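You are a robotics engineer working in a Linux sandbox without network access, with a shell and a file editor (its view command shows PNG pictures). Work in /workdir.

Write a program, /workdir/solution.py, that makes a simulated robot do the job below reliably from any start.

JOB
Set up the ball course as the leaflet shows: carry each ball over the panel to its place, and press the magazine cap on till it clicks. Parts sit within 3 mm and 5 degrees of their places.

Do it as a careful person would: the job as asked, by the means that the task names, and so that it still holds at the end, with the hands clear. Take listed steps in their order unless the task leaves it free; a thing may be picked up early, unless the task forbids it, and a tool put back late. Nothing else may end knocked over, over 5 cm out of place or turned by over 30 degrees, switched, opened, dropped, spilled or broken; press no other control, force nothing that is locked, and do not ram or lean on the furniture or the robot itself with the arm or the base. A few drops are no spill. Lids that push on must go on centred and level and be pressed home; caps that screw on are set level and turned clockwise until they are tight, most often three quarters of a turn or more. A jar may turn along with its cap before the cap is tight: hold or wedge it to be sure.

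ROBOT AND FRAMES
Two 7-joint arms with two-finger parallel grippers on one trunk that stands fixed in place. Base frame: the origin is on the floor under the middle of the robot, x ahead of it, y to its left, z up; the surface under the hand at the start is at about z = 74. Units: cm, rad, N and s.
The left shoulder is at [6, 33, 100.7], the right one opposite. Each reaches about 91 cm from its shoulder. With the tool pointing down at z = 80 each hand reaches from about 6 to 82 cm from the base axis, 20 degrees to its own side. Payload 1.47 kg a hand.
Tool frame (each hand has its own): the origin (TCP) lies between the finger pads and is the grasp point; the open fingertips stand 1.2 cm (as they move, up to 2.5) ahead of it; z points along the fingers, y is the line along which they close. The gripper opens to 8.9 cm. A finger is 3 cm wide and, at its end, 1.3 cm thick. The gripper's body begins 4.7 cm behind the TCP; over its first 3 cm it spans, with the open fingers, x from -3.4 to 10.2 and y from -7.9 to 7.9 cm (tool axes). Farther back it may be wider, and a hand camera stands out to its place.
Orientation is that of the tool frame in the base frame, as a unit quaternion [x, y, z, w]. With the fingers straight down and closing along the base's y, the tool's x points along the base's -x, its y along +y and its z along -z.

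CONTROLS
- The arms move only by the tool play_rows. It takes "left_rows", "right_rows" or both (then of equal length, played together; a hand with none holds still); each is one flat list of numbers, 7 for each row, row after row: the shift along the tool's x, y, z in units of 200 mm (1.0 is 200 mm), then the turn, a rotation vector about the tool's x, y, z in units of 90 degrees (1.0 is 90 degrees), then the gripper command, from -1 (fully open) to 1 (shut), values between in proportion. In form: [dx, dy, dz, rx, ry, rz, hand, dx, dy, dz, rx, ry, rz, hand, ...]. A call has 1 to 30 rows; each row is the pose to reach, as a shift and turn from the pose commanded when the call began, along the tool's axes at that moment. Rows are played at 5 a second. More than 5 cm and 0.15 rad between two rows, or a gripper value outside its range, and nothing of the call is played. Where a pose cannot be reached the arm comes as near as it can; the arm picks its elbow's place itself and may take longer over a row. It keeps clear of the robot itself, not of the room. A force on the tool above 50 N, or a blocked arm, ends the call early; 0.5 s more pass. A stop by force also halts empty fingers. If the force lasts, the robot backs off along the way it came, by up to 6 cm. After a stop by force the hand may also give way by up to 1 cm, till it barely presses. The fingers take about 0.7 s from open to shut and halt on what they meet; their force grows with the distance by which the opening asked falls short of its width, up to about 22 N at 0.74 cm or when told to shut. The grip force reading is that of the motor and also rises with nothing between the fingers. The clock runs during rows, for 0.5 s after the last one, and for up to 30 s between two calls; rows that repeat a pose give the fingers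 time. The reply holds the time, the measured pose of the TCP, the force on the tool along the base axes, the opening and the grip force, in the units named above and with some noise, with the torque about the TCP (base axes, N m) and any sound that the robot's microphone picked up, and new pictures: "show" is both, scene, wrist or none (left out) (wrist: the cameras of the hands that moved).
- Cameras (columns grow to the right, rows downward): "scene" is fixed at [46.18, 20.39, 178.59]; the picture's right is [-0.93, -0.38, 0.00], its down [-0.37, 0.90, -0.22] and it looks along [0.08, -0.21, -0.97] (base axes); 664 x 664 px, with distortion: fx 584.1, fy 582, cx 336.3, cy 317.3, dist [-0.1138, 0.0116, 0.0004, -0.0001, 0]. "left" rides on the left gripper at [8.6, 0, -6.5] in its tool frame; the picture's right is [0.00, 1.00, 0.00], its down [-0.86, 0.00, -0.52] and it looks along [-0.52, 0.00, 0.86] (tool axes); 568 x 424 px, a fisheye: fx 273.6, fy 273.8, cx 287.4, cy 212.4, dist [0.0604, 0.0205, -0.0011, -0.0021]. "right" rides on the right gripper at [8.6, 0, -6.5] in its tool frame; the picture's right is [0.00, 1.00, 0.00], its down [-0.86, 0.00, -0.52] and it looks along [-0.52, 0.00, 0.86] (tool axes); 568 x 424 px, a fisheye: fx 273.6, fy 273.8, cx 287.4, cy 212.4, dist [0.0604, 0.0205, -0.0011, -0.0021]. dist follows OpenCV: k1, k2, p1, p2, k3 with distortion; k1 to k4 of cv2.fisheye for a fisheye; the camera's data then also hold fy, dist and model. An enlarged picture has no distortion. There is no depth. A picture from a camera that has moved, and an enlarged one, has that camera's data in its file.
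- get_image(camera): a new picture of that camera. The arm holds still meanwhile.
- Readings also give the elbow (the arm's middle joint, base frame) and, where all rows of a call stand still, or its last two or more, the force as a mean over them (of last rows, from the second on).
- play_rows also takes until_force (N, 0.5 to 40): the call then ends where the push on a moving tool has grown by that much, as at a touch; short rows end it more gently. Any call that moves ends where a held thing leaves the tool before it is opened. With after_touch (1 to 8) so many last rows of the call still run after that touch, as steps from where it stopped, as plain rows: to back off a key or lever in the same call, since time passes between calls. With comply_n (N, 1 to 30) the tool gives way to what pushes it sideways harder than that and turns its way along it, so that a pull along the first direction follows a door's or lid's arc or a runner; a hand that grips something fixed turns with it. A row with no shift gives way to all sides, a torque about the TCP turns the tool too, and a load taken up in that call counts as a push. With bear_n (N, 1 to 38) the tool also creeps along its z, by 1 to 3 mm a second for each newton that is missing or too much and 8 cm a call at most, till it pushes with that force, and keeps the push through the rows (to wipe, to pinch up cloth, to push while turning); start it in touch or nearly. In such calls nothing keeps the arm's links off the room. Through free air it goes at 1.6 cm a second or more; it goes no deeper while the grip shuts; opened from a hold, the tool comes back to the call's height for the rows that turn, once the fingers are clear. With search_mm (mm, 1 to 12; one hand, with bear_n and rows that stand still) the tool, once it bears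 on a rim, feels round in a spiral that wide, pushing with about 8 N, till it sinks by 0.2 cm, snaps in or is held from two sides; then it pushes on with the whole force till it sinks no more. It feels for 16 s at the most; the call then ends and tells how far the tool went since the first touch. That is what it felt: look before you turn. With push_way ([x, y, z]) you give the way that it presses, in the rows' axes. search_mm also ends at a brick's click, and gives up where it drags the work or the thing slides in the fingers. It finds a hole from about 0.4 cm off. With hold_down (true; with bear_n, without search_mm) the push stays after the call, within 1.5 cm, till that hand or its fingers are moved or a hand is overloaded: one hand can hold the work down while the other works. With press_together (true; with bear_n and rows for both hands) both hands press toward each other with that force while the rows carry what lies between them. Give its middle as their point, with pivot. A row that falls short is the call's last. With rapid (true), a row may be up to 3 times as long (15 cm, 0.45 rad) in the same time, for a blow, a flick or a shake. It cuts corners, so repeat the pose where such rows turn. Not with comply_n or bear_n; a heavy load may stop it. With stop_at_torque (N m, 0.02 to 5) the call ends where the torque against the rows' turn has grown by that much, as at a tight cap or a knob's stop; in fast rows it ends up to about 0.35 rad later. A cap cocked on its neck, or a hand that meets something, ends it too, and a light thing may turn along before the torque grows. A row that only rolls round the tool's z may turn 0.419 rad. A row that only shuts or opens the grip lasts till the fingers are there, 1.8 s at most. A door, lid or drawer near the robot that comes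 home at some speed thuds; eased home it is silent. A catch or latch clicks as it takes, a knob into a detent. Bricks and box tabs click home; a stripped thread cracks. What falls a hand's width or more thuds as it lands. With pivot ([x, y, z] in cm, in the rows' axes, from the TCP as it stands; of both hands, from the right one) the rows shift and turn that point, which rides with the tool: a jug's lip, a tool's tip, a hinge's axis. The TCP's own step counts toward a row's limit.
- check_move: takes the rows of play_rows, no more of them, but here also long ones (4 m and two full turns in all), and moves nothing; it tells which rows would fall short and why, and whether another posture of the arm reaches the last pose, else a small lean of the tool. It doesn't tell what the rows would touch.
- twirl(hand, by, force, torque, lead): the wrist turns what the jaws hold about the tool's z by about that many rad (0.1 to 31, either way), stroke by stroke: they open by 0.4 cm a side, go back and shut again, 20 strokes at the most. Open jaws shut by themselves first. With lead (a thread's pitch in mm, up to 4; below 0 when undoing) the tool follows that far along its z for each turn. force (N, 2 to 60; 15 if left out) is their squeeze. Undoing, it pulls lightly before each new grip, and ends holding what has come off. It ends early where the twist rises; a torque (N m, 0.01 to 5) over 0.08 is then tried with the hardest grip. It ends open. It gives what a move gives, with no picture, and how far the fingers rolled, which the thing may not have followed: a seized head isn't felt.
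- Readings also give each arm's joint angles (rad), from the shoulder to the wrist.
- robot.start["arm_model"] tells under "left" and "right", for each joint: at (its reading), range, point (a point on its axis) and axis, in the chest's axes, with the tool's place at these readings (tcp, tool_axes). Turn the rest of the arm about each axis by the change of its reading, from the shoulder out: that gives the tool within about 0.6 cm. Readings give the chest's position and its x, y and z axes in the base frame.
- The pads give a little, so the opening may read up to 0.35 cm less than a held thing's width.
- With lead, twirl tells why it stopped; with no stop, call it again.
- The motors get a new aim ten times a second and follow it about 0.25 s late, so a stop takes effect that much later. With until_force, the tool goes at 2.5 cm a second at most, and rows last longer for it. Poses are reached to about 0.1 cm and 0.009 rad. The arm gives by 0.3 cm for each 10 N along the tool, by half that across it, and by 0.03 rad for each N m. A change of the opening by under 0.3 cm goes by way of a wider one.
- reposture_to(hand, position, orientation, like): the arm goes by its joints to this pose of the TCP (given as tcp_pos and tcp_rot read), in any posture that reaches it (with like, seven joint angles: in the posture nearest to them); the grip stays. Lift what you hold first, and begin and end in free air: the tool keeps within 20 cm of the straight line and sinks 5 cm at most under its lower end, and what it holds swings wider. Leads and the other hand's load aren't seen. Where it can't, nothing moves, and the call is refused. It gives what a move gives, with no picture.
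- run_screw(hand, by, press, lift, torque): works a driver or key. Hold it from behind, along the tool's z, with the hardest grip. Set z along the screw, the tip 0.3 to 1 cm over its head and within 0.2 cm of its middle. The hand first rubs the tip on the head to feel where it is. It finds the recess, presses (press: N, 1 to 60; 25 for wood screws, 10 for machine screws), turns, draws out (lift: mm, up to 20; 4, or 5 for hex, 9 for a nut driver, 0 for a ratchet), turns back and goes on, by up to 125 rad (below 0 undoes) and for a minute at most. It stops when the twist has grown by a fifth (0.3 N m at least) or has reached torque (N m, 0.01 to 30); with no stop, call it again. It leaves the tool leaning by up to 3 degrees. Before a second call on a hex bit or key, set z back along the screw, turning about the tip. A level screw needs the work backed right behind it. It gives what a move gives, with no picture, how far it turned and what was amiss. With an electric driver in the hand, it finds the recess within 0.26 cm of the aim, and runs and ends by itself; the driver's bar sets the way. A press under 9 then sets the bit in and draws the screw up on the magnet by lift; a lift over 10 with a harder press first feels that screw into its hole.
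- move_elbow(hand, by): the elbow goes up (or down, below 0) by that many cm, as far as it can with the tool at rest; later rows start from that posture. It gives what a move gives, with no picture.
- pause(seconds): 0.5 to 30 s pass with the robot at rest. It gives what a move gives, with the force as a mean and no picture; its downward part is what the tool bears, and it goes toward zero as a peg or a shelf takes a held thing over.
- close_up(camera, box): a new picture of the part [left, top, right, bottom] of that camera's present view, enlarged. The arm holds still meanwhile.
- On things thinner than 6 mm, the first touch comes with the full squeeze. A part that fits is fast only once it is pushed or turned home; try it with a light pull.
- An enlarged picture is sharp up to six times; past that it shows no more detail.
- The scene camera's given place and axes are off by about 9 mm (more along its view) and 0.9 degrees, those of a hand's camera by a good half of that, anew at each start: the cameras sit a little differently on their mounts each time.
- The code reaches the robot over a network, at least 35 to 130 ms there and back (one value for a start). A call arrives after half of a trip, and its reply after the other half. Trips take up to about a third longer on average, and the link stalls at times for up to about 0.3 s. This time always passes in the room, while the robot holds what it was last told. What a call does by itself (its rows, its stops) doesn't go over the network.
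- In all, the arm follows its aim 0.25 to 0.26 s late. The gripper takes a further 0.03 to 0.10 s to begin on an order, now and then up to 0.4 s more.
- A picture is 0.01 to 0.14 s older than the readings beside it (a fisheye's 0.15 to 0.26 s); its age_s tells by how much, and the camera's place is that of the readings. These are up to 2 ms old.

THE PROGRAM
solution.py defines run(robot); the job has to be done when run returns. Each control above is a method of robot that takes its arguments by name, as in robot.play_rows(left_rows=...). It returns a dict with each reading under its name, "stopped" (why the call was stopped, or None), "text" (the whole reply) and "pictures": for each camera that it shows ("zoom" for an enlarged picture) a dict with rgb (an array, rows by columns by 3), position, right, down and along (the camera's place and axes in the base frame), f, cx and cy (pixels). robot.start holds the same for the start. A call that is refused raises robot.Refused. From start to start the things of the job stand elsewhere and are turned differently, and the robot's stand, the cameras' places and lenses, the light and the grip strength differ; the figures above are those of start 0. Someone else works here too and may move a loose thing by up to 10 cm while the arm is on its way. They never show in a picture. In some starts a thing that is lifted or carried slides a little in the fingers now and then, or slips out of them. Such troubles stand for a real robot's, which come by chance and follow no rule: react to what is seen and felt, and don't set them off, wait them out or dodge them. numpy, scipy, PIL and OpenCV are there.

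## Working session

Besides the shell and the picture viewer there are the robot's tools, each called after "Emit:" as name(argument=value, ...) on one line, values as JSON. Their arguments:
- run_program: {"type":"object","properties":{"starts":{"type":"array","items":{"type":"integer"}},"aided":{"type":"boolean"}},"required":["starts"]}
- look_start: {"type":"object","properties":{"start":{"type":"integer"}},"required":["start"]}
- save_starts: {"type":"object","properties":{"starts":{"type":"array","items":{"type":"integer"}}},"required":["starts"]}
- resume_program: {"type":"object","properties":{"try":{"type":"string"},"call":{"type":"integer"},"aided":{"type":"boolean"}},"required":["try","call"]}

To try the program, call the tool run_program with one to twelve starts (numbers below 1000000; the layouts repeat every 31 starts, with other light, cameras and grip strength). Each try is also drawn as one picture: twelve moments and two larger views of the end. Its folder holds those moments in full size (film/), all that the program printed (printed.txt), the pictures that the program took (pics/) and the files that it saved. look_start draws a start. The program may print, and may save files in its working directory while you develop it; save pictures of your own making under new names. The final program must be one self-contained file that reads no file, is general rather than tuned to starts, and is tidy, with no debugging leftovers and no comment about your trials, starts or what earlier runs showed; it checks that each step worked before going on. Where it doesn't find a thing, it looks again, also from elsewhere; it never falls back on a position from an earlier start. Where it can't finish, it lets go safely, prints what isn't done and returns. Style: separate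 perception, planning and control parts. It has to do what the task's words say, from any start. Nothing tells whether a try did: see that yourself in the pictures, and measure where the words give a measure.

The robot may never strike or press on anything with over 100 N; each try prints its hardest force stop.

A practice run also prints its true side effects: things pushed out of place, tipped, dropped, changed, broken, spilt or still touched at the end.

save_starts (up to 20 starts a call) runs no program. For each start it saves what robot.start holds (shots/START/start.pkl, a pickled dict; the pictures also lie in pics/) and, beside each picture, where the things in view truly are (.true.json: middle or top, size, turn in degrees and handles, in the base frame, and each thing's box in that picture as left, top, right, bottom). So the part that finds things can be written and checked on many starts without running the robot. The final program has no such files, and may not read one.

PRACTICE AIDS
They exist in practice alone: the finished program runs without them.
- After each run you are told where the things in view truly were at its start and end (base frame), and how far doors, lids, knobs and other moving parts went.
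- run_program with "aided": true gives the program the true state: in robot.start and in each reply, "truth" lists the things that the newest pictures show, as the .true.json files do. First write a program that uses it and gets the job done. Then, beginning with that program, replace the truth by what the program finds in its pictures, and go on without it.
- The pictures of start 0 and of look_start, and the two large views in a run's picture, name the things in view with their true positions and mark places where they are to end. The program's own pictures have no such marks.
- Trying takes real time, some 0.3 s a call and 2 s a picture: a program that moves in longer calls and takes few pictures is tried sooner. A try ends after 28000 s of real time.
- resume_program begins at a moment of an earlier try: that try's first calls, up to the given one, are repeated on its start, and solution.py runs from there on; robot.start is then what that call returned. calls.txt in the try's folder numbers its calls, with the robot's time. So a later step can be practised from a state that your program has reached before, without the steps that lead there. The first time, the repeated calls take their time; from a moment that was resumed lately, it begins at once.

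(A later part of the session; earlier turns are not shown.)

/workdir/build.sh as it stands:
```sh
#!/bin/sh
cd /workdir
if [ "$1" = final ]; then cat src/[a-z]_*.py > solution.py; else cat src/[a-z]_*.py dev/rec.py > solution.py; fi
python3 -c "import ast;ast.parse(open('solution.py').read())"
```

```bash
cd /workdir; cat dev/lay.py; for s in 143 147 153; do echo == $s; grep -E ">>|PLAN|CLEAR|TRUE slide|blocked|call|CANNOT" runs/031_start$s/dev.log | cut -c1-190; done; tail -5 runs/031_start153/dev.log
```

```text
# ---- practice harness: lays the first thing down flat on the bare table ----
STEPS=tuple(s for s in STEPS if s.thing in _ONLY)
_D={'done':set()}
_carry=Handler.carry
def _c(self,seat,stop,*a,**k):
    th=self.thing
    if th not in _D['done'] and th in _DROP:
        _D['done'].add(th);self.lookout.park(other(self.side))
        rng=np.random.default_rng(int(abs(self.rig.tool(self.side).p[0])*1e4))
        spots=free_spots(self.table,th,8) or free_spots(self.table,th,6)
        spots=sorted(spots,key=lambda s:np.linalg.norm(s-SHOULDERS[self.side]-(45,0,0)))
        spot=spots[0];now=self.held_pose
        R=turn(Z,rng.uniform(-40,40))@now.R@turn(X,rng.choice([-1,1])*24)
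        goal=Pose(spot+1.0*Z-unit(R[:,2]*[1,1,0])*4,R)
        tool=goal@self.grip.inverse();body=[HAND_BODY,fingers(self.width),th.solids.placed(self.grip)]
        self.go(Room(self.table).flight(self.side,[self.rig.tool(self.side),tool],body)+[tool],'steady')
        _log('>> DROP',th,goal.p)
        self.rig.set_fingers(self.side,OPEN);self.rig.shift({self.side:10*Z},'slow');_D['watch']=th
        raise Setback('laid down')
    _carry(self,seat,stop,*a,**k)
Handler.carry=_c
_stock=Lookout.take_stock
def _s(self):
    _stock(self);th=_D.pop('watch',None)
    if th:
        p=self.table.poses.get(th);t=_true(th,p(th.middle) if p else self.table.panel.p)
        _log('>> LANDED',th,t and (t['centre'],t['tilt']),'found',p and (p(th.middle).round(1),round(angle_between(p.axis,Z))))
Lookout.take_stock=_s
Job.MOST_TRIES=3
== 143
 22  24 PLAN hurdle plate right 0.1 gap 2.00 [42. 15. 83. 76. -0.  0.] [55.  5. 85.  0. -0. -0.]
 36  73 >> Setback: the arm fell short of a pose.
 38  77   CANNOT left [20.  9. 93. 15. 71.  0.]
 48  94    call play_rows None stopped in row 6 (right hand): the force on the tool changed by as much as was asked; the 
 71 123 PLAN hurdle plate right 0.2 gap 2.00 [42. 15. 83. 76.  0. -0.] [55.  5. 85.  0. -0. -0.]
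 92 179    call play_rows None stopped in row 7 (right hand): the force on the tool changed by as much as was asked; the 
115 207 >> The ball course is set up.
115 207 >> real 298 cpu 96
== 147
 22  22 PLAN hurdle plate left 0.3 gap 2.00 [ 47.  17.  83. -90.   0.  -0.] [66. 10. 85.  0.  0. -0.]
 37  72 >> Setback: the arm fell short of a pose.
 46  91    call play_rows None stopped in row 6 (left hand): the force on the tool changed by as much as was asked; the c
 69 118 PLAN hurdle plate left 0.3 gap 2.00 [ 47.  17.  83. -90.   1.  -0.] [66. 10. 85.  0.  0. -0.]
 93 184    call play_rows None stopped in row 8 (left hand): the force on the tool changed by as much as was asked; the c
116 209 >> The ball course is set up.
116 209 >> real 304 cpu 103
== 153
 22  22 PLAN hurdle plate left 0.1 gap 2.00 [ 33.   7.  83. -84.   0.  -0.] [50. -0. 85.  0.  0. -0.]
 35  70 >> DROP hurdle plate [43.04 39.84 74.99]
 37  74 >> Setback: laid down.
 56  95 >> LANDED hurdle plate ([39.8, 38.1, 74.3], 90) found (array([39.8, 38.2, 74.3]), 90)
 56  95 PLAN hurdle plate left 2.3 gap 0.62 [ 38.  42.  76. 119.  -0.   0.] [ 51.   0. 101.   0.  -0.   0.]
 56  95 PLAN hurdle plate NONE
 56  95 PLAN hurdle plate left 2.3 gap 0.62 [ 38.  42.  76. 119.  -0.   0.] [ 51.   0. 101.   0.  -0.   0.]
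 69 147    TRUE slide hurdle plate [ 0.5 -0.4  4.1] tilt 90 at [44.3, 4.1, 102.6] open 8.47
 73 155    TRUE slide hurdle plate [0.6 0.3 4.1] tilt 135 at [46.0, -1.4, 99.9] open 8.47
 75 161    TRUE slide hurdle plate [-0.7 -0.2 -1.6] tilt 135 at [45.9, -1.2, 100.1] open 8.47
 78 166    TRUE slide hurdle plate [72.   0.6 21.2] tilt 135 at [46.0, -1.2, 100.1] open 0.6
 88 186    call play_rows None stopped in row 7 (right hand): the force on the tool changed by as much as was asked; the 
111 211 >> The ball course is set up.
111 211 >> real 305 cpu 109
111 211    ex orange ball 9v 0.80 0.97 [-0.1 -0.  -0.3] [-0. -0. -0.] at [ 35.04 -12.09  75.87]
111 211    ex green ball 9v 0.61 0.97 [ 0.3 -0.2 -0. ] [ 0.  0. -0.] at [ 59.21 -24.72  75.9 ]
111 211    ex green ball 9v 0.63 0.96 [ 0.7 -0.9 -1.6] [0. 0. 0.] at [ 59.29 -24.81  75.74]
111 211 >> The ball course is set up.
111 211 >> real 305 cpu 109
```

View /workdir/runs/031_start153/film.png

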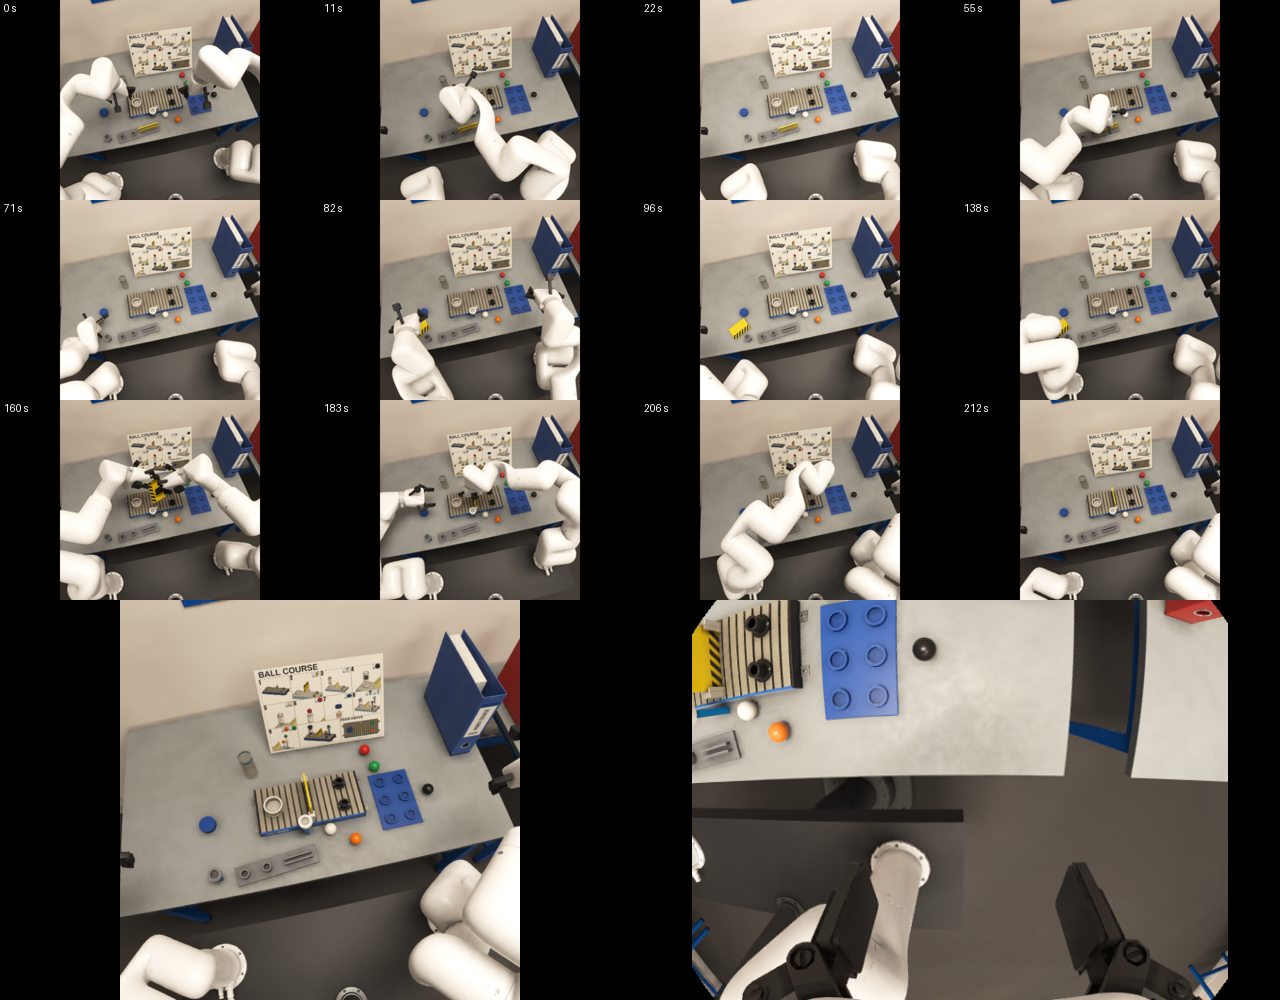

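```bash
cd /workdir; ./build.sh; rm -rf src_v3; cp -r src src_v3
```

```text
(no output)
```

Emit:
run_program(starts=[186,201,213,190,211,194,208,214,203,200,210,196], aided=true)

```text
start 186: the program ran to its end; ended at 459 s after 300 calls; force stops 0; side effects: none; picture: runs/032_start186/film.png
truly, at the start (base frame, cm): magazine tube middle [66.1, 31.1, 80.1], turned -91.0 degrees; tall ball stand middle [53.0, 34.3, 79.4], turned -29.0 degrees; short ball stand middle [53.6, 22.7, 75.5], turned 85.0 degrees; hurdle plate middle [47.5, 8.4, 79.0], turned -89.0 degrees; practice ball middle [47.4, -15.9, 75.9], turned 104.0 degrees; practice ball middle [83.4, -13.8, 75.9], turned -177.0 degrees; practice ball middle [54.9, -17.2, 75.9], turned 60.0 degrees; practice ball middle [48.0, -4.2, 75.9], turned 62.0 degrees; practice ball middle [60.7, -44.3, 75.9], turned 19.0 degrees; magazine cap middle [82.0, 22.3, 74.9], turned 174.0 degrees; parts rack middle [47.3, 15.4, 75.3], turned -89.0 degrees; ball rack middle [61.5, -28.5, 74.5], turned -90.0 degrees
truly, at the end (base frame, cm): magazine tube middle [65.4, 11.5, 83.7], turned -112.0 degrees; tall ball stand middle [69.5, -11.0, 82.8], turned -59.0 degrees; short ball stand middle [61.5, -11.0, 80.8], turned 103.0 degrees; hurdle plate middle [65.5, 0.0, 81.2], turned 180.0 degrees; practice ball middle [65.3, 11.5, 79.5], turned 118.0 degrees; practice ball middle [69.5, -11.0, 89.6], turned 41.0 degrees; practice ball middle [61.5, -11.0, 85.6], turned 59.0 degrees; magazine cap middle [65.4, 11.5, 89.9], turned 153.0 degrees
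The ball course is set up.
real 829 cpu 104

start 201: the program ran to its end; ended at 477 s after 304 calls; force stops 0; side effects: none; picture: runs/032_start201/film.png
truly, at the start (base frame, cm): magazine tube middle [79.5, 5.1, 80.1], turned 67.0 degrees; tall ball stand middle [50.3, 43.4, 79.4], turned -131.0 degrees; short ball stand middle [43.7, 20.9, 75.5], turned 53.0 degrees; hurdle plate middle [52.5, 4.8, 79.0], turned -81.0 degrees; practice ball middle [46.0, -26.4, 75.9], turned 153.0 degrees; practice ball middle [55.5, -12.1, 75.9], turned -22.0 degrees; practice ball middle [78.0, -11.2, 75.9], turned 150.0 degrees; practice ball middle [46.9, -16.6, 75.9], turned -73.0 degrees; practice ball middle [47.6, -5.8, 75.9], turned -168.0 degrees; magazine cap middle [60.8, 31.5, 74.9], turned 40.0 degrees; parts rack middle [51.4, 11.7, 75.3], turned -81.0 degrees; ball rack middle [61.5, -23.5, 74.5], turned -90.0 degrees
truly, at the end (base frame, cm): magazine tube middle [65.5, 16.6, 83.7], turned 67.0 degrees; tall ball stand middle [69.5, -5.9, 82.8], turned -171.0 degrees; short ball stand middle [61.5, -6.0, 80.8], turned -101.0 degrees; hurdle plate middle [65.6, 5.0, 81.2], turned 0.0 degrees; practice ball middle [65.5, 16.7, 79.5], turned -172.0 degrees; practice ball middle [65.5, 16.4, 83.3], turned -53.0 degrees; practice ball middle [69.5, -5.9, 89.6], turned -73.0 degrees; practice ball middle [61.5, -6.0, 85.6], turned -168.0 degrees; magazine cap middle [65.5, 16.6, 89.9], turned 19.0 degrees
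The ball course is set up.
real 846 cpu 101

start 213: the program ran to its end; ended at 471 s after 294 calls; force stops 0; side effects: none; picture: runs/032_start213/film.png
truly, at the start (base frame, cm): magazine tube middle [55.9, 28.0, 80.1], turned -161.0 degrees; tall ball stand middle [66.2, 27.9, 79.4], turned 48.0 degrees; short ball stand middle [67.0, 19.5, 75.5], turned 93.0 degrees; hurdle plate middle [42.9, 7.5, 79.0], turned -90.0 degrees; practice ball middle [71.8, -18.1, 75.9], turned -78.0 degrees; practice ball middle [68.3, -9.4, 75.9], turned -167.0 degrees; practice ball middle [43.9, -8.7, 75.9], turned -71.0 degrees; practice ball middle [37.4, -10.6, 75.9], turned -115.0 degrees; practice ball middle [58.9, -34.8, 75.9], turned 18.0 degrees; magazine cap middle [49.6, 42.2, 74.9], turned 131.0 degrees; parts rack middle [43.0, 14.5, 75.3], turned -90.0 degrees; ball rack middle [51.5, -23.5, 74.5], turned -90.0 degrees
truly, at the end (base frame, cm): magazine tube middle [55.5, 16.5, 83.7], turned -170.0 degrees; tall ball stand middle [59.5, -6.0, 82.8], turned 8.0 degrees; short ball stand middle [51.5, -6.0, 80.8], turned 76.0 degrees; hurdle plate middle [55.6, 5.0, 81.2], turned -180.0 degrees; practice ball middle [55.5, 16.7, 79.5], turned -47.0 degrees; practice ball middle [55.4, 16.4, 83.3], turned -178.0 degrees; practice ball middle [59.5, -5.9, 89.6], turned -135.0 degrees; practice ball middle [51.5, -6.0, 85.6], turned 119.0 degrees; magazine cap middle [55.5, 16.5, 89.9], turned 83.0 degrees
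The ball course is set up.
real 812 cpu 98

start 190: the program ran to its end; ended at 481 s after 316 calls; force stops 0; side effects: none; picture: runs/032_start190/film.png
truly, at the start (base frame, cm): magazine tube middle [79.5, 11.6, 80.1], turned 157.0 degrees; tall ball stand middle [55.0, 12.5, 79.4], turned 88.0 degrees; short ball stand middle [48.9, 34.2, 77.4], turned -89.0 degrees; hurdle plate middle [45.5, -1.2, 79.0], turned -94.0 degrees; practice ball middle [55.1, -11.0, 75.9], turned 21.0 degrees; practice ball middle [48.3, -17.0, 75.9], turned 57.0 degrees; practice ball middle [71.6, -39.4, 76.4], turned 9.0 degrees; practice ball middle [48.0, -23.5, 75.9], turned -3.0 degrees; practice ball middle [77.2, -12.2, 75.9], turned 121.0 degrees; magazine cap middle [54.5, 25.6, 74.9], turned -126.0 degrees; parts rack middle [46.0, 5.8, 75.3], turned -94.0 degrees; ball rack middle [63.3, -32.1, 74.5], turned -103.0 degrees
truly, at the end (base frame, cm): magazine tube middle [65.5, 11.5, 83.7], turned 156.0 degrees; tall ball stand middle [69.5, -11.0, 82.8], turned 65.0 degrees; short ball stand middle [61.5, -10.9, 80.8], turned -129.0 degrees; hurdle plate middle [65.6, 0.1, 81.2], turned -180.0 degrees; practice ball middle [65.4, 11.4, 79.5], turned -9.0 degrees; practice ball middle [65.7, 11.6, 83.3], turned 96.0 degrees; practice ball middle [69.5, -11.0, 89.6], turned 17.0 degrees; practice ball middle [61.5, -10.9, 85.6], turned 130.0 degrees; magazine cap middle [65.5, 11.5, 89.9], turned -146.0 degrees
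The ball course is set up.
real 817 cpu 100

start 211: the program ran to its end; ended at 556 s after 345 calls; force stops 0; side effects: none; picture: runs/032_start211/film.png
truly, at the start (base frame, cm): magazine tube middle [61.4, 35.7, 80.1], turned -121.0 degrees; tall ball stand middle [75.0, 15.7, 79.4], turned 57.0 degrees; short ball stand middle [48.7, -7.5, 77.4], turned -87.0 degrees; hurdle plate middle [53.0, 9.8, 79.0], turned -84.0 degrees; practice ball middle [47.8, -26.3, 75.9], turned 153.0 degrees; practice ball middle [79.5, -28.1, 75.9], turned -65.0 degrees; practice ball middle [48.3, -15.6, 75.9], turned -114.0 degrees; practice ball middle [46.6, -33.0, 75.9], turned -21.0 degrees; practice ball middle [71.2, -40.0, 75.9], turned 167.0 degrees; magazine cap middle [79.2, -2.8, 74.9], turned -178.0 degrees; parts rack middle [52.3, 16.8, 75.3], turned -84.0 degrees; ball rack middle [61.5, -28.5, 74.5], turned -90.0 degrees
truly, at the end (base frame, cm): magazine tube middle [65.5, 11.5, 83.7], turned -141.0 degrees; tall ball stand middle [69.5, -11.0, 82.8], turned 106.0 degrees; short ball stand middle [61.5, -10.9, 80.8], turned -97.0 degrees; hurdle plate middle [65.6, 0.0, 81.2], turned -180.0 degrees; practice ball middle [65.7, 11.5, 79.5], turned -166.0 degrees; practice ball middle [65.4, 11.5, 83.3], turned -41.0 degrees; practice ball middle [69.5, -11.0, 89.6], turned 10.0 degrees; practice ball middle [61.5, -10.9, 85.6], turned -132.0 degrees; magazine cap middle [65.5, 11.5, 89.9], turned -98.0 degrees
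Setback: the cap slipped out of the fingers.
The ball course is set up.
real 1012 cpu 158

start 194: the program ran to its end; ended at 489 s after 310 calls; force stops 0; side effects: none; picture: runs/032_start194/film.png
truly, at the start (base frame, cm): magazine tube middle [61.1, 23.4, 80.1], turned 141.0 degrees; tall ball stand middle [33.8, 4.0, 79.4], turned -39.0 degrees; short ball stand middle [45.9, 6.5, 77.4], turned -176.0 degrees; hurdle plate middle [39.0, 3.0, 79.0], turned -90.0 degrees; practice ball middle [41.9, -17.5, 75.9], turned -174.0 degrees; practice ball middle [62.5, -30.2, 76.4], turned 120.0 degrees; practice ball middle [51.9, -49.8, 75.9], turned -100.0 degrees; practice ball middle [43.2, -8.7, 75.9], turned 84.0 degrees; practice ball middle [69.7, -16.3, 75.9], turned -140.0 degrees; magazine cap middle [69.4, 6.1, 74.9], turned 118.0 degrees; parts rack middle [39.0, 10.0, 75.3], turned -90.0 degrees; ball rack middle [52.3, -32.8, 74.5], turned -92.0 degrees
truly, at the end (base frame, cm): magazine tube middle [55.5, 6.5, 83.7], turned 119.0 degrees; tall ball stand middle [59.5, -16.0, 82.8], turned -69.0 degrees; short ball stand middle [51.5, -16.0, 80.8], turned 163.0 degrees; hurdle plate middle [55.5, -4.9, 81.2], turned -180.0 degrees; practice ball middle [55.4, 6.6, 79.5], turned -165.0 degrees; practice ball middle [55.6, 6.4, 83.3], turned 152.0 degrees; practice ball middle [59.5, -16.0, 89.6], turned 93.0 degrees; practice ball middle [51.5, -16.0, 85.6], turned -160.0 degrees; magazine cap middle [55.5, 6.5, 89.9], turned 137.0 degrees; ball rack middle [52.3, -32.8, 74.5], turned -92.0 degrees
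The ball course is set up.
real 889 cpu 116

start 208: the program ran to its end; ended at 861 s after 426 calls; force stops 0; side effects: none; picture: runs/032_start208/film.png
truly, at the start (base frame, cm): magazine tube middle [62.0, 22.5, 80.1], turned 61.0 degrees; tall ball stand middle [47.3, 39.2, 79.4], turned 13.0 degrees; short ball stand middle [63.9, 13.4, 77.4], turned -23.0 degrees; hurdle plate middle [35.7, 10.2, 79.0], turned -100.0 degrees; practice ball middle [60.4, -6.3, 75.9], turned 99.0 degrees; practice ball middle [39.8, -0.4, 75.9], turned -167.0 degrees; practice ball middle [31.6, -6.0, 75.9], turned 148.0 degrees; practice ball middle [53.9, -39.9, 75.9], turned -135.0 degrees; practice ball middle [31.5, -13.3, 75.9], turned 116.0 degrees; magazine cap middle [62.3, 3.5, 74.9], turned 147.0 degrees; ball rack middle [46.5, -23.5, 74.5], turned -90.0 degrees; parts rack middle [37.0, 17.1, 75.3], turned -100.0 degrees
truly, at the end (base frame, cm): magazine tube middle [50.5, 16.5, 83.7], turned 57.0 degrees; tall ball stand middle [47.3, 39.2, 79.4], turned 13.0 degrees; short ball stand middle [57.0, 31.8, 77.4], turned 90.0 degrees; hurdle plate middle [50.6, 5.0, 81.2], turned 180.0 degrees; practice ball middle [50.4, 16.4, 79.5], turned 80.0 degrees; practice ball middle [50.5, 16.7, 83.3], turned 173.0 degrees; practice ball middle [53.9, -39.9, 75.9], turned -135.0 degrees; practice ball middle [31.5, -13.3, 75.9], turned 116.0 degrees; magazine cap middle [50.5, 16.5, 89.9], turned 127.0 degrees
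Setback: the short stand slipped out of the fingers.
Setback: no hand can take the short stand to its place.
Setback: the fingers did not close on the short stand.
Setback: the short stand does not show between the fingers.
Setback: the short stand does not show between the fingers.
Setback: the short stand does not show between the fingers.
Not in place: short stand, tall stand, orange ball, green ball
real 1586 cpu 504

start 214: the program ran to its end; ended at 530 s after 313 calls; force stops 0; side effects: none; picture: runs/032_start214/film.png
truly, at the start (base frame, cm): magazine tube middle [61.3, 21.3, 80.1], turned -67.0 degrees; tall ball stand middle [30.5, -11.7, 79.4], turned 116.0 degrees; short ball stand middle [49.4, 32.1, 77.4], turned 7.0 degrees; hurdle plate middle [36.1, 4.4, 79.0], turned -89.0 degrees; practice ball middle [34.3, -13.1, 75.9], turned -9.0 degrees; practice ball middle [40.3, -9.0, 75.9], turned 103.0 degrees; practice ball middle [68.2, -26.6, 75.9], turned -132.0 degrees; practice ball middle [38.9, -16.0, 75.9], turned -123.0 degrees; practice ball middle [30.1, -30.4, 75.9], turned -102.0 degrees; magazine cap middle [61.6, -5.2, 74.9], turned 121.0 degrees; parts rack middle [35.9, 11.4, 75.3], turned -89.0 degrees; ball rack middle [46.5, -33.5, 74.5], turned -90.0 degrees; leaflet middle [81.6, 0.5, 87.3], turned -79.0 degrees
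truly, at the end (base frame, cm): magazine tube middle [50.5, 6.5, 83.7], turned -87.0 degrees; tall ball stand middle [54.5, -16.0, 82.8], turned 86.0 degrees; short ball stand middle [46.5, -16.0, 80.8], turned -42.0 degrees; hurdle plate middle [50.6, -4.9, 81.2], turned -180.0 degrees; practice ball middle [50.6, 6.4, 79.5], turned 40.0 degrees; practice ball middle [50.3, 6.5, 83.3], turned 144.0 degrees; practice ball middle [50.6, 6.3, 87.1], turned -105.0 degrees; practice ball middle [54.5, -16.0, 89.6], turned -119.0 degrees; practice ball middle [46.5, -16.0, 85.6], turned -82.0 degrees; magazine cap middle [50.5, 6.5, 89.9], turned -139.0 degrees; ball rack middle [46.5, -33.5, 74.5], turned -90.0 degrees
The ball course is set up.
real 1091 cpu 217

start 203: the program ran to its end; ended at 610 s after 420 calls; force stops 0; side effects: none; picture: runs/032_start203/film.png
truly, at the start (base frame, cm): magazine tube middle [60.5, 38.9, 80.1], turned -169.0 degrees; tall ball stand middle [38.2, 33.6, 79.4], turned -175.0 degrees; short ball stand middle [56.5, 24.1, 77.4], turned -146.0 degrees; hurdle plate middle [26.3, 18.5, 79.0], turned -100.0 degrees; practice ball middle [42.5, -4.6, 75.9], turned -117.0 degrees; practice ball middle [32.6, 1.5, 75.9], turned -95.0 degrees; practice ball middle [56.0, 3.7, 75.9], turned 96.0 degrees; practice ball middle [38.9, -24.6, 75.9], turned -141.0 degrees; practice ball middle [29.4, -27.6, 75.9], turned -98.0 degrees; magazine cap middle [49.3, 46.2, 74.9], turned -49.0 degrees; ball rack middle [41.5, -13.5, 74.5], turned -90.0 degrees; parts rack middle [27.5, 25.4, 75.3], turned -100.0 degrees
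truly, at the end (base frame, cm): magazine tube middle [45.5, 26.5, 83.7], turned 171.0 degrees; tall ball stand middle [49.5, 4.0, 82.8], turned 145.0 degrees; short ball stand middle [41.5, 4.0, 80.8], turned -176.0 degrees; hurdle plate middle [45.5, 15.0, 81.2], turned 0.0 degrees; practice ball middle [45.6, 26.6, 79.5], turned -40.0 degrees; practice ball middle [45.4, 26.4, 83.3], turned -75.0 degrees; practice ball middle [49.5, 4.0, 89.6], turned 179.0 degrees; practice ball middle [41.5, 4.0, 85.6], turned -98.0 degrees; magazine cap middle [45.5, 26.5, 89.9], turned -88.0 degrees; parts rack middle [27.5, 25.4, 75.3], turned -100.0 degrees; ring binder middle [67.5, -42.0, 89.9], turned -90.0 degrees
Setback: the fingers did not close on the black ball.
Setback: the fingers did not close on the black ball.
Setback: the arm fell short of a pose.
The ball course is set up.
real 991 cpu 139

start 200: the program ran to its end; ended at 512 s after 318 calls; force stops 0; side effects: none; picture: runs/032_start200/film.png
truly, at the start (base frame, cm): magazine tube middle [71.7, 15.5, 80.1], turned -25.0 degrees; tall ball stand middle [51.3, -2.3, 79.4], turned 178.0 degrees; short ball stand middle [53.7, 29.1, 77.4], turned -149.0 degrees; hurdle plate middle [40.9, 9.2, 79.0], turned -93.0 degrees; practice ball middle [47.1, -9.8, 75.9], turned -130.0 degrees; practice ball middle [70.7, 4.4, 75.9], turned 59.0 degrees; practice ball middle [61.5, -37.7, 75.9], turned -29.0 degrees; practice ball middle [40.9, -20.2, 75.9], turned -108.0 degrees; practice ball middle [44.6, -3.1, 75.9], turned -159.0 degrees; magazine cap middle [62.5, 36.5, 74.9], turned -142.0 degrees; ball rack middle [56.5, -23.5, 74.5], turned -90.0 degrees; parts rack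 middle [41.2, 16.2, 75.3], turned -93.0 degrees
truly, at the end (base frame, cm): magazine tube middle [60.5, 16.5, 83.7], turned -25.0 degrees; tall ball stand middle [64.5, -6.0, 82.8], turned -142.0 degrees; short ball stand middle [56.5, -6.0, 80.8], turned 171.0 degrees; hurdle plate middle [60.4, 5.0, 81.2], turned 0.0 degrees; practice ball middle [60.6, 16.4, 79.5], turned -52.0 degrees; practice ball middle [60.5, 16.6, 83.3], turned 96.0 degrees; practice ball middle [64.5, -6.0, 89.6], turned -97.0 degrees; practice ball middle [56.5, -6.0, 85.6], turned -148.0 degrees; magazine cap middle [60.5, 16.5, 89.9], turned -153.0 degrees
The ball course is set up.
real 922 cpu 119

start 210: the program ran to its end; ended at 708 s after 424 calls; force stops 0; side effects: none; picture: runs/032_start210/film.png
truly, at the start (base frame, cm): magazine tube middle [64.8, 24.2, 80.1], turned 140.0 degrees; tall ball stand middle [46.1, 6.1, 79.4], turned -87.0 degrees; short ball stand middle [64.7, 0.8, 77.4], turned 40.0 degrees; hurdle plate middle [36.0, 4.6, 79.0], turned -90.0 degrees; practice ball middle [67.6, -6.8, 75.9], turned 173.0 degrees; practice ball middle [40.0, -39.0, 75.9], turned -32.0 degrees; practice ball middle [35.5, -10.0, 75.9], turned -66.0 degrees; practice ball middle [34.4, -21.9, 75.9], turned 156.0 degrees; practice ball middle [49.4, -44.1, 75.9], turned -55.0 degrees; magazine cap middle [44.2, 17.3, 74.9], turned -162.0 degrees; ball rack middle [51.5, -28.5, 74.5], turned -90.0 degrees; parts rack middle [36.0, 11.6, 75.3], turned -90.0 degrees
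truly, at the end (base frame, cm): magazine tube middle [55.5, 11.5, 83.7], turned 129.0 degrees; tall ball stand middle [59.5, -11.0, 82.8], turned -176.0 degrees; short ball stand middle [51.5, -10.9, 80.8], turned -10.0 degrees; hurdle plate middle [55.6, 0.0, 81.2], turned -180.0 degrees; practice ball middle [55.3, 11.6, 79.5], turned -127.0 degrees; practice ball middle [55.6, 11.4, 83.3], turned -21.0 degrees; practice ball middle [59.5, -11.0, 89.6], turned 146.0 degrees; practice ball middle [51.5, -10.9, 85.6], turned -25.0 degrees; magazine cap middle [55.5, 11.5, 89.9], turned -163.0 degrees
Setback: the hurdle plate slid in the fingers.
Setback: the cap slipped out of the fingers.
Setback: the tall stand slipped out of the fingers.
The ball course is set up.
real 1097 cpu 172

start 196: the program ran to its end; ended at 540 s after 297 calls; force stops 0; side effects: none; picture: runs/032_start196/film.png
truly, at the start (base frame, cm): magazine tube middle [72.0, 34.8, 80.1], turned 31.0 degrees; tall ball stand middle [49.1, 7.8, 79.4], turned -16.0 degrees; short ball stand middle [47.5, -8.0, 77.4], turned 130.0 degrees; hurdle plate middle [41.0, 7.9, 79.0], turned -98.0 degrees; practice ball middle [62.3, -34.6, 75.9], turned -136.0 degrees; practice ball middle [37.6, -3.1, 75.9], turned 37.0 degrees; practice ball middle [41.3, -18.8, 75.9], turned -46.0 degrees; practice ball middle [62.2, -14.4, 75.9], turned -17.0 degrees; practice ball middle [69.3, -26.2, 75.9], turned -71.0 degrees; magazine cap middle [52.6, 36.6, 74.9], turned 168.0 degrees; parts rack middle [42.0, 14.9, 75.3], turned -98.0 degrees; ball rack middle [56.5, -23.5, 74.5], turned -90.0 degrees
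truly, at the end (base frame, cm): magazine tube middle [60.5, 16.5, 83.7], turned 12.0 degrees; tall ball stand middle [64.5, -6.0, 82.8], turned 7.0 degrees; short ball stand middle [56.5, -6.0, 80.8], turned 130.0 degrees; hurdle plate middle [60.6, 5.0, 81.2], turned 0.0 degrees; practice ball middle [60.3, 16.5, 79.5], turned -34.0 degrees; practice ball middle [60.6, 16.7, 83.3], turned 70.0 degrees; practice ball middle [64.5, -6.0, 89.6], turned 113.0 degrees; practice ball middle [56.5, -6.0, 85.6], turned -51.0 degrees; magazine cap middle [60.5, 16.5, 89.9], turned 149.0 degrees
The ball course is set up.
real 995 cpu 187
```

```bash
cd /workdir; awk '$1>=205' runs/032_start208/dev.log | grep -vE "ex (tube|hurdle|cap|.*ball|.*rack|leaflet|binder|tall)" | cut -c1-200 | head -120
```

```text
208 427 PLAN short stand left 0.1 gap 2.00 [32. 41. 81. 30.  1.  1.] [ 47.  -6.  85. -50.   0.  -0.]
215 433    ex short stand 1v 0.85 0.20 [ 0.   0.8 -0. ] [0. 0. 0.] at [32.29 41.19 74.  ] TERR [-0.2  1.3  0. ] t0
217 438    ex short stand 1vz 0.93 0.77 [-1.1 -1.9 -0.4] [-21.   9.   0.] at [32.17 41.   73.97] TERR [-1.   0.1 -0.3] t0
222 444    ex short stand 1vz 0.75 1.09 [-0.2 -0.7 -0.2] [-12.  -2.   0.] at [32.17 40.97 76.95] TERR [-1.   0.1 -0.5] t0
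222 444    ex short stand 1vz 0.75 1.09 [-0.2 -0.7 -0.2] [-12.  -1.   0.] at [32.17 40.97 76.95] TERR [-1.   0.1 -0.5] t0
222 444   grip [-0.07 -0.    7.37] [-0.5 -0.   0.2] [-0. -5.  0.] open 4.17
223 449    call play_rows thud stopped in row 15 (left hand): the held thing left the tool; the commanded pose is now the
223 449    TRUE slide short stand [200.  -47.4 142. ] tilt 180 at [56.3, 31.6, 77.4] open 0.01
223 449 >> Setback: the short stand slipped out of the fingers.
242 471    ex short stand 9v 0.13 0.13 [-6.3 19.1 -0. ] [0. 0. 0.] at [45.88 -4.07 77.4 ] TERR [-104.2 -356.7   34. ] t180
242 471    ex short stand 9v 0.13 0.97 [ 5.1 13.  -0. ] [-0. -0. -0.] at [47.51 39.83 74.  ] TERR [-87.9  82.3  -0. ] t180
242 471    ex short stand 9v 0.15 0.08 [-21.3  -5.4  -0. ] [ 0.  0. -0.] at [54.86 31.48 74.  ] TERR [-14.4  -1.2  -0. ] t180
242 471    ex short stand 9v 0.16 0.56 [  2.6 -15.7   0. ] [-0. -0.  0.] at [ 33.26 -65.55  74.  ] TERR [-230.4 -971.5    0. ] t180
242 471    ex short stand 9v 0.22 0.48 [  1.6 -33.1 -33.3] [ 109. -120.   -0.] at [ 33.42 -68.85  70.67] TERR [ -232.8 -1008.2   -33.8] t180
242 471    ex short stand 9v 0.11 0.22 [ 12.5 -25.7   0. ] [-0. -0.  0.] at [ 29.25 -63.55  74.  ] TERR [-270.5 -951.5    0. ] t180
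242 471    ex short stand 9v 0.13 0.84 [-14.3 -38.7   0. ] [    0.    -0. -2955.] at [47.23 38.85 74.77] TERR [-85.4 105.2 -18.6] t180
242 471    ex short stand 9v 0.11 0.06 [ 45.1 -14.7  -0. ] [  -0.   -0. 1050.] at [ 36.85 -67.14  74.77] TERR [-215.9 -962.1  -18.6] t180
242 471    ex short stand 9v 0.23 0.70 [ 4.4 14.1 -0. ] [ -0.  -0. -47.] at [58.6  36.64 74.77] TERR [ 10.2  19.8 -18.6] t180
242 471    ex short stand 9v 0.30 0.85 [-2.9 -7.3 13.7] [202. -86. -13.] at [58.31 35.91 76.14] TERR [  6.6  11.9 -12.2] t180
242 471    ex short stand 9v 0.15 0.03 [  5.2 -20.   -0. ] [  -0.    0. -356.] at [ 61.68 -66.67  74.77] TERR [  54.  -949.6  -18.6] t180
242 471    ex short stand 9v 0.18 0.20 [  0.8 -12.7 -15.5] [450.  40. -94.] at [ 61.76 -67.94  73.22] TERR [  58.3 -969.1  -20.6] t180
242 471    ex short stand 9v 0.16 0.28 [ 19.2 -17.    0. ] [  -0.   -0. -529.] at [55.12 20.27 77.77] TERR [ -40.6 -129.7   11.4] t180
242 471    ex short stand 9v 0.21 0.15 [-1.2 -6.5 11.5] [-289.  378. -120.] at [55.   19.62 78.92] TERR [ -37.6 -128.6   36.9] t180
242 471 PLAN short stand left 4.0 gap 1.93 [56. 30. 77. 67. 14. -0.] [  46.   -7.   84. -140.  -75.    0.]
245 502   CANNOT left [56. 30. 77. 67. 14. -0.]
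245 502 >> BEYOND place
247 507 >> UNWIND left [-0.12 -0.    0.12  1.71  0.01  0.09 -0.  ]
250 510   CANNOT left [56. 30. 77. 67. 14. -0.]
250 510 >> BEYOND place
250 510 PLAN short stand left 4.8 gap 1.93 [56. 30. 77. 67. 14. -0.] [  46.   -6.   84. -160.  -75.    0.]
253 514   CANNOT left [56. 30. 77. 67. 14. -0.]
253 514 >> BEYOND place
255 519 >> UNWIND left [ 0.06  0.   -0.06  1.71 -0.01  0.09  0.01]
258 522   CANNOT left [56. 30. 77. 67. 14. -0.]
258 522 >> BEYOND place
258 522 PLAN short stand NONE
258 522 >> Setback: no hand can take the short stand to its place.
277 548    ex short stand 9v 0.27 0.99 [-9.8  4.3  0. ] [ -0.   0. 212.] at [57.34 36.34 76.14] TERR [  3.7  14.1 -12.2] t180
277 548    ex short stand 9v 0.37 0.96 [-6.5 -0.2  1.5] [ -7.   3. 124.] at [56.68 36.32 76.29] TERR [  1.3  13.3 -10.5] t180
277 548    ex short stand 9v 0.16 0.15 [ 9.7 15.3  0. ] [-0. -0.  0.] at [47.48 -4.45 77.4 ] TERR [ -88.2 -360.5   34. ] t180
277 548    ex short stand 9v 0.19 0.11 [-1.3 14.5  1.4] [190.  -3.   5.] at [47.35 -3.   77.55] TERR [ -89.6 -352.4   34.9] t180
277 548    ex short stand 9v 0.21 0.03 [-20.5 -13.7  -0. ] [-0.  0. -0.] at [54.95 31.16 74.  ] TERR [-13.5  -4.4  -0. ] t180
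277 548    ex short stand 9v 0.25 -0.09 [-2.2 22.4 -0.2] [321.  46.  22.] at [54.73 33.4  73.98] TERR [-14.1   7.3  -1.9] t180
277 548    ex short stand 9v 0.21 0.63 [-1.1 20.6  0. ] [-0.  0.  0.] at [47.39 40.58 74.  ] TERR [-89.1  89.8   0. ] t180
277 548    ex short stand 9v 0.45 0.64 [ -0.5 -16.6  20.2] [-134.    9.   -1.] at [47.34 38.92 76.02] TERR [-89.3  77.8  19.9] t180
277 548    ex short stand 9v 0.13 0.10 [ 28.8 -14.8  -0. ] [ 0. -0.  0.] at [ 37.88 -65.46  74.  ] TERR [-184.2 -970.6   -0. ] t180
277 548    ex short stand 9v 0.10 0.24 [ 25.1 -19.2  -0. ] [ 0. -0. -0.] at [ 31.5 -62.4  74. ] TERR [-248. -940.   -0.] t180
277 548    ex short stand 9v 0.05 0.27 [26.  25.7 -0. ] [0. 0. 0.] at [21.09  4.09 74.  ] TERR [-352.1 -275.1   -0. ] t180
277 548    ex short stand 9v 0.30 0.84 [ 0.1  5.8 -0. ] [   0.    0. -140.] at [57.01 36.5  74.77] TERR [  2.5  16.2 -18.6] t180
277 548    ex short stand 9v 0.35 0.96 [-3.3 -1.7 15.1] [210. -18.  67.] at [56.68 36.33 76.28] TERR [  1.4  13.4 -10.6] t180
277 548    ex short stand 9v 0.12 0.50 [ 23.5 -18.4  -0. ] [  -0.   -0. 1400.] at [ 36.16 -66.92  74.77] TERR [-222.8 -959.9  -18.6] t180
277 548    ex short stand 9v 0.12 0.33 [-13.3  23.9  -0. ] [  0.   0. 176.] at [45.58 45.27 74.77] TERR [-95.9 105.6 -18.6] t180
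277 548    ex short stand 9v 0.06 0.31 [-4.6 11.6 -0. ] [-0.  0. -1.] at [ 28.04 -63.22  74.77] TERR [-282.6 -915.   -18.6] t180
277 548    ex short stand 9v 0.14 0.40 [14.1  4.5 -0. ] [ -0.  -0. 873.] at [ 78.24 -50.72  74.77] TERR [ 202.8 -794.5  -18.6] t180
277 548 PLAN short stand left 3.6 gap 1.07 [ 56.  30.  77. -94.  -9.  -0.] [ 45.  -6.  84. -10.  80.  -0.]
283 581    ex short stand 1v 0.31 1.75 [-0.9  0.7  0. ] [-0.  0. 53.] at [56.59 36.39 76.29] TERR [  2.2  13.9 -10.5] t180
285 586    ex short stand 1vz 0.22 1.55 [-2.3  1.1 -0.1] [10.  0. 15.] at [56.36 36.5  76.29] TERR [  0.4  15.  -10.9] t180
286 586    ex short stand 1v 0.25 1.55 [-2.2 -0.7 -0. ] [ 4.  1. 47.] at [56.37 36.32 76.29] TERR [  1.7  13.2 -10.6] t180
289 593 >> Setback: the fingers did not close on the short stand.
308 616    ex short stand 9v 0.11 0.11 [-0.7 22.6  0. ] [-0.  0. -0.] at [46.45 -3.72 77.4 ] TERR [-100.5 -354.1   34. ] t180
308 616    ex short stand 9v 0.17 0.54 [11.4 19.   0. ] [ 0.  0. -0.] at [48.13 40.43 74.  ] TERR [-83.7  87.3   0. ] t180
308 616    ex short stand 9v 0.47 0.56 [ -9.7 -15.9  25.6] [-136.   83.   -1.] at [47.16 38.84 76.56] TERR [-90.6  76.   25.1] t180
308 616    ex short stand 9v 0.19 0.01 [-19.5  -6.2  -0. ] [ 0.  0. -0.] at [55.05 31.4  74.  ] TERR [-14.5  -3.   -0. ] t180
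308 616    ex short stand 9v 0.22 0.07 [ 2.3 11.9  1.4] [203. -40.  -9.] at [55.28 32.59 74.14] TERR [-13.6   2.1   0.7] t180
308 616    ex short stand 9v 0.21 0.53 [ -0.9 -23.5   0. ] [-0. -0.  0.] at [ 34.41 -64.83  74.  ] TERR [-220.9 -965.3    0. ] t180
308 616    ex short stand 9v 0.22 0.51 [ 0.8 -7.1 -1.7] [-115.  -31.    0.] at [ 34.48 -65.54  73.83] TERR [-221.2 -968.4   -2. ] t180
308 616    ex short stand 9v 0.10 0.11 [ 15.5 -27.8   0. ] [-0.  0. -0.] at [ 30.05 -64.75  74.  ] TERR [-264.5 -964.5    0. ] t180
308 616    ex short stand 9v 0.06 0.36 [ 15.  -20.9   0. ] [ 0. -0. -0.] at [19.49 -0.57 74.  ] TERR [-370.1 -322.7    0. ] t180
308 616    ex short stand 9v 0.29 0.84 [ 4.5  6.3 -0. ] [   0.   -0. -196.] at [57.45 36.56 74.77] TERR [  3.   16.1 -18.6] t180
308 616    ex short stand 9v 0.37 0.91 [ 3.2 -3.  15.1] [206. -53. -75.] at [57.76 36.26 76.28] TERR [  3.5  12.9 -10.6] t180
308 616    ex short stand 9v 0.10 0.19 [ 44.3 -12.6  -0. ] [  -0.   -0. 1048.] at [ 37.77 -66.93  74.77] TERR [-208.7 -961.   -18.6] t180
308 616    ex short stand 9v 0.13 0.57 [-10.8 -37.7   0. ] [   0.   -0. 3137.] at [47.08 38.46 74.77] TERR [-82.8  98.6 -18.6] t180
308 616    ex short stand 9v 0.07 0.31 [33.3 -4.   0. ] [  -0.    0. -867.] at [ 62.12 -40.92  74.77] TERR [  45.1 -757.4  -18.6] t180
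308 616    ex short stand 9v 0.07 0.31 [33.3 -4.   0. ] [  -0.    0. -867.] at [ 62.12 -40.92  74.77] TERR [  45.1 -757.4  -18.6] t180
308 616 CLEAR short stand [33.75 38.06 74.76]
308 616 PLAN short stand left 2.6 gap 1.29 [  56.   30.   77. -106.    1.    0.] [37. 43. 77. 60. 13.  0.]
314 649    ex short stand 1v 0.27 1.45 [-0.5  3.8  0. ] [ 0.  0. 65.] at [57.71 36.64 76.28] TERR [  5.1  16.1 -10.6] t180
316 654    ex short stand 1vz 0.22 1.55 [-3.3 -1.7  0. ] [-0.  0. 23.] at [57.38 36.47 76.29] TERR [  2.6  14.3 -10.5] t180
317 654    ex short stand 1v 0.20 1.65 [-1.5 -1.1  0. ] [-2.  1. 47.] at [57.57 36.53 76.29] TERR [  5.3  14.8 -10.4] t180
317 654 PLAN short stand left 2.0 gap 1.74 [  56.   31.   77. -102.    1.    0.] [37. 43. 77. 60. 13.  0.]
323 658    ex short stand 1v 0.28 1.45 [-2.5 -2.5 -0. ] [ 0.  0. 22.] at [57.47 36.39 76.28] TERR [  3.4  13.4 -10.6] t180
325 663    ex short stand 1vz 0.23 1.55 [-1.   0.9 -0. ] [ 5. -1.  7.] at [57.37 36.47 76.28] TERR [  2.6  14.3 -10.7] t180
326 663    ex short stand 1v 0.30 1.55 [-1.3  0.2  0.1] [-6.  2. 36.] at [57.34 36.4  76.29] TERR [  3.3  13.4 -10.3] t180
329 671    TRUE slide short stand [ 14.    0.1 -10.3] tilt 180 at [56.6, 31.7, 80.4] open 4.16
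330 671    ex short stand 1vz 0.15 1.34 [-0.8  0.3  1.5] [21. -3. 13.] at [57.23 36.45 79.41] TERR [ 1.7 13.8 -9.8] t180
330 671    ex short stand 1vz 0.31 1.39 [-1.4 -2.2 13.8] [342. -56.  35.] at [57.17 36.2  80.64] TERR [ 2.2 13.  -8.4] t180
330 671    ex short stand 1vz 0.16 1.42 [ -2.1 -13.2 -23.5] [-236.   35.   -1.] at [57.1  35.15 79.31] TERR [ 0.1  2.1 -2.1] t180
330 671 >> Setback: the short stand does not show between the fingers.
330 671   over [-0.3  0.2 29.7] F [ 0.3 -0.5 -1.3]
331 675    call play_rows None stopped in row 9 (left hand): the force on the tool changed by as much as was asked; the c
350 698    ex short stand 9v 0.25 0.67 [ 0.5  1.6 -0. ] [  0.  -0. -58.] at [57.39 36.56 76.29]
350 698    ex short stand 9v 0.17 -0.08 [-10.3   1.4 -13.4] [-632.  167.   88.] at [56.36 36.7  74.95]
350 698    ex short stand 9v 0.12 0.12 [-6.4 19.4 -0. ] [ 0.  0. -0.] at [45.87 -4.03 77.4 ]
350 698    ex short stand 9v 0.12 0.85 [ 4.6 15.3  0. ] [-0.  0. -0.] at [47.46 40.06 74.  ]
350 698    ex short stand 9v 0.08 0.54 [-6.9 -8.1 -0. ] [-0. -0. -0.] at [56.31 31.21 74.  ]
350 698    ex short stand 9v 0.18 0.55 [  7.6 -20.7   0. ] [ 0. -0. -0.] at [ 33.26 -65.54  74.  ]
350 698    ex short stand 9v 0.23 0.49 [  1.6 -38.5 -38.7] [ 115. -128.   -2.] at [ 33.42 -69.38  70.13]
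350 698    ex short stand 9v 0.08 0.26 [  9.1 -14.6   0. ] [ 0. -0.  0.] at [ 29.4  -63.43  74.  ]
350 698    ex short stand 9v 0.04 0.29 [10. 15. -0.] [ 0. -0.  0.] at [ 68.5  -41.97  74.  ]
350 698    ex short stand 9v 0.12 0.85 [3.9 5.1 0. ] [ -0.  -0. 184.] at [47.23 38.84 74.77]
350 698    ex short stand 9v 0.28 0.77 [-0.7  7.2 -0. ] [ -0.  -0. -46.] at [58.59 36.44 74.77]
350 698    ex short stand 9v 0.29 0.86 [-0.2 -2.2 16.2] [ 246. -103.  -13.] at [58.57 36.23 76.39]
350 698    ex short stand 9v 0.09 0.12 [-27.2 -10.6   0. ] [  -0.   -0. -347.] at [ 29.61 -66.73  74.77]
350 698    ex short stand 9v 0.31 0.38 [35.1 17.   0. ] [ -0.   0. 865.] at [47.2  16.28 74.77]
350 698    ex short stand 9v 0.39 0.40 [ -6.4  11.3 -18.2] [2. 9. 3.] at [46.56 17.41 72.95]
350 698    ex short stand 9v 0.42 0.38 [ 31.2 -56.2  -0. ] [   -0.    -0. -1053.] at [47.31 19.01 74.77]
350 698    ex short stand 9v 0.41 0.37 [1.1 2.9 1.5] [4. 7. 9.] at [47.41 19.3  74.92]
350 698 PLAN short stand left 2.6 gap 1.78 [56. 31. 77. 67. 17. -0.] [  46.   -7.   84. -120.  -60.    0.]
353 730   CANNOT left [56. 31. 77. 67. 17. -0.]
353 730 >> BEYOND place
355 735 >> UNWIND left [-0.16  0.    0.15  1.71 -0.03  0.08  0.03]
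358 738   CANNOT left [56. 31. 77. 67. 17. -0.]
358 738 >> BEYOND place
358 738 PLAN short stand left 3.2 gap 1.75 [  56.   31.   77. -113.    3.    0.] [ 45.  -6.  84. -10.  80.  -0.]
365 746    ex short stand 1v 0.28 1.45 [ 2.6  2.9 -0. ] [0. 0. 2.] at [58.85 36.73 74.77]
367 751    ex short stand 1vz 0.19 1.53 [-4.9 -2.3 -0. ] [-2.  1.  3.] at [58.36 36.49 74.77]
368 751    ex short stand 1v 0.29 1.55 [-0. -5. -0.] [-1.  0. -2.] at [58.85 36.23 74.77]
371 758    TRUE slide short stand [ 17.2  -0.4 -17.8] tilt 180 at [57.1, 31.6, 80.4] open 4.13
372 758    ex short stand 1vz 0.13 1.32 [ 0.4  0.8 -2.3] [-13.   5.  -3.] at [58.99 36.23 77.51] TERR [  6.1  15.9 -20.6] t180
372 758    ex short stand 1vz 0.24 1.34 [ 1.7  7.7 16.1] [ 434. -181.   23.] at [59.13 36.92 79.34] TERR [  8.2  22.5 -18.5] t180
```

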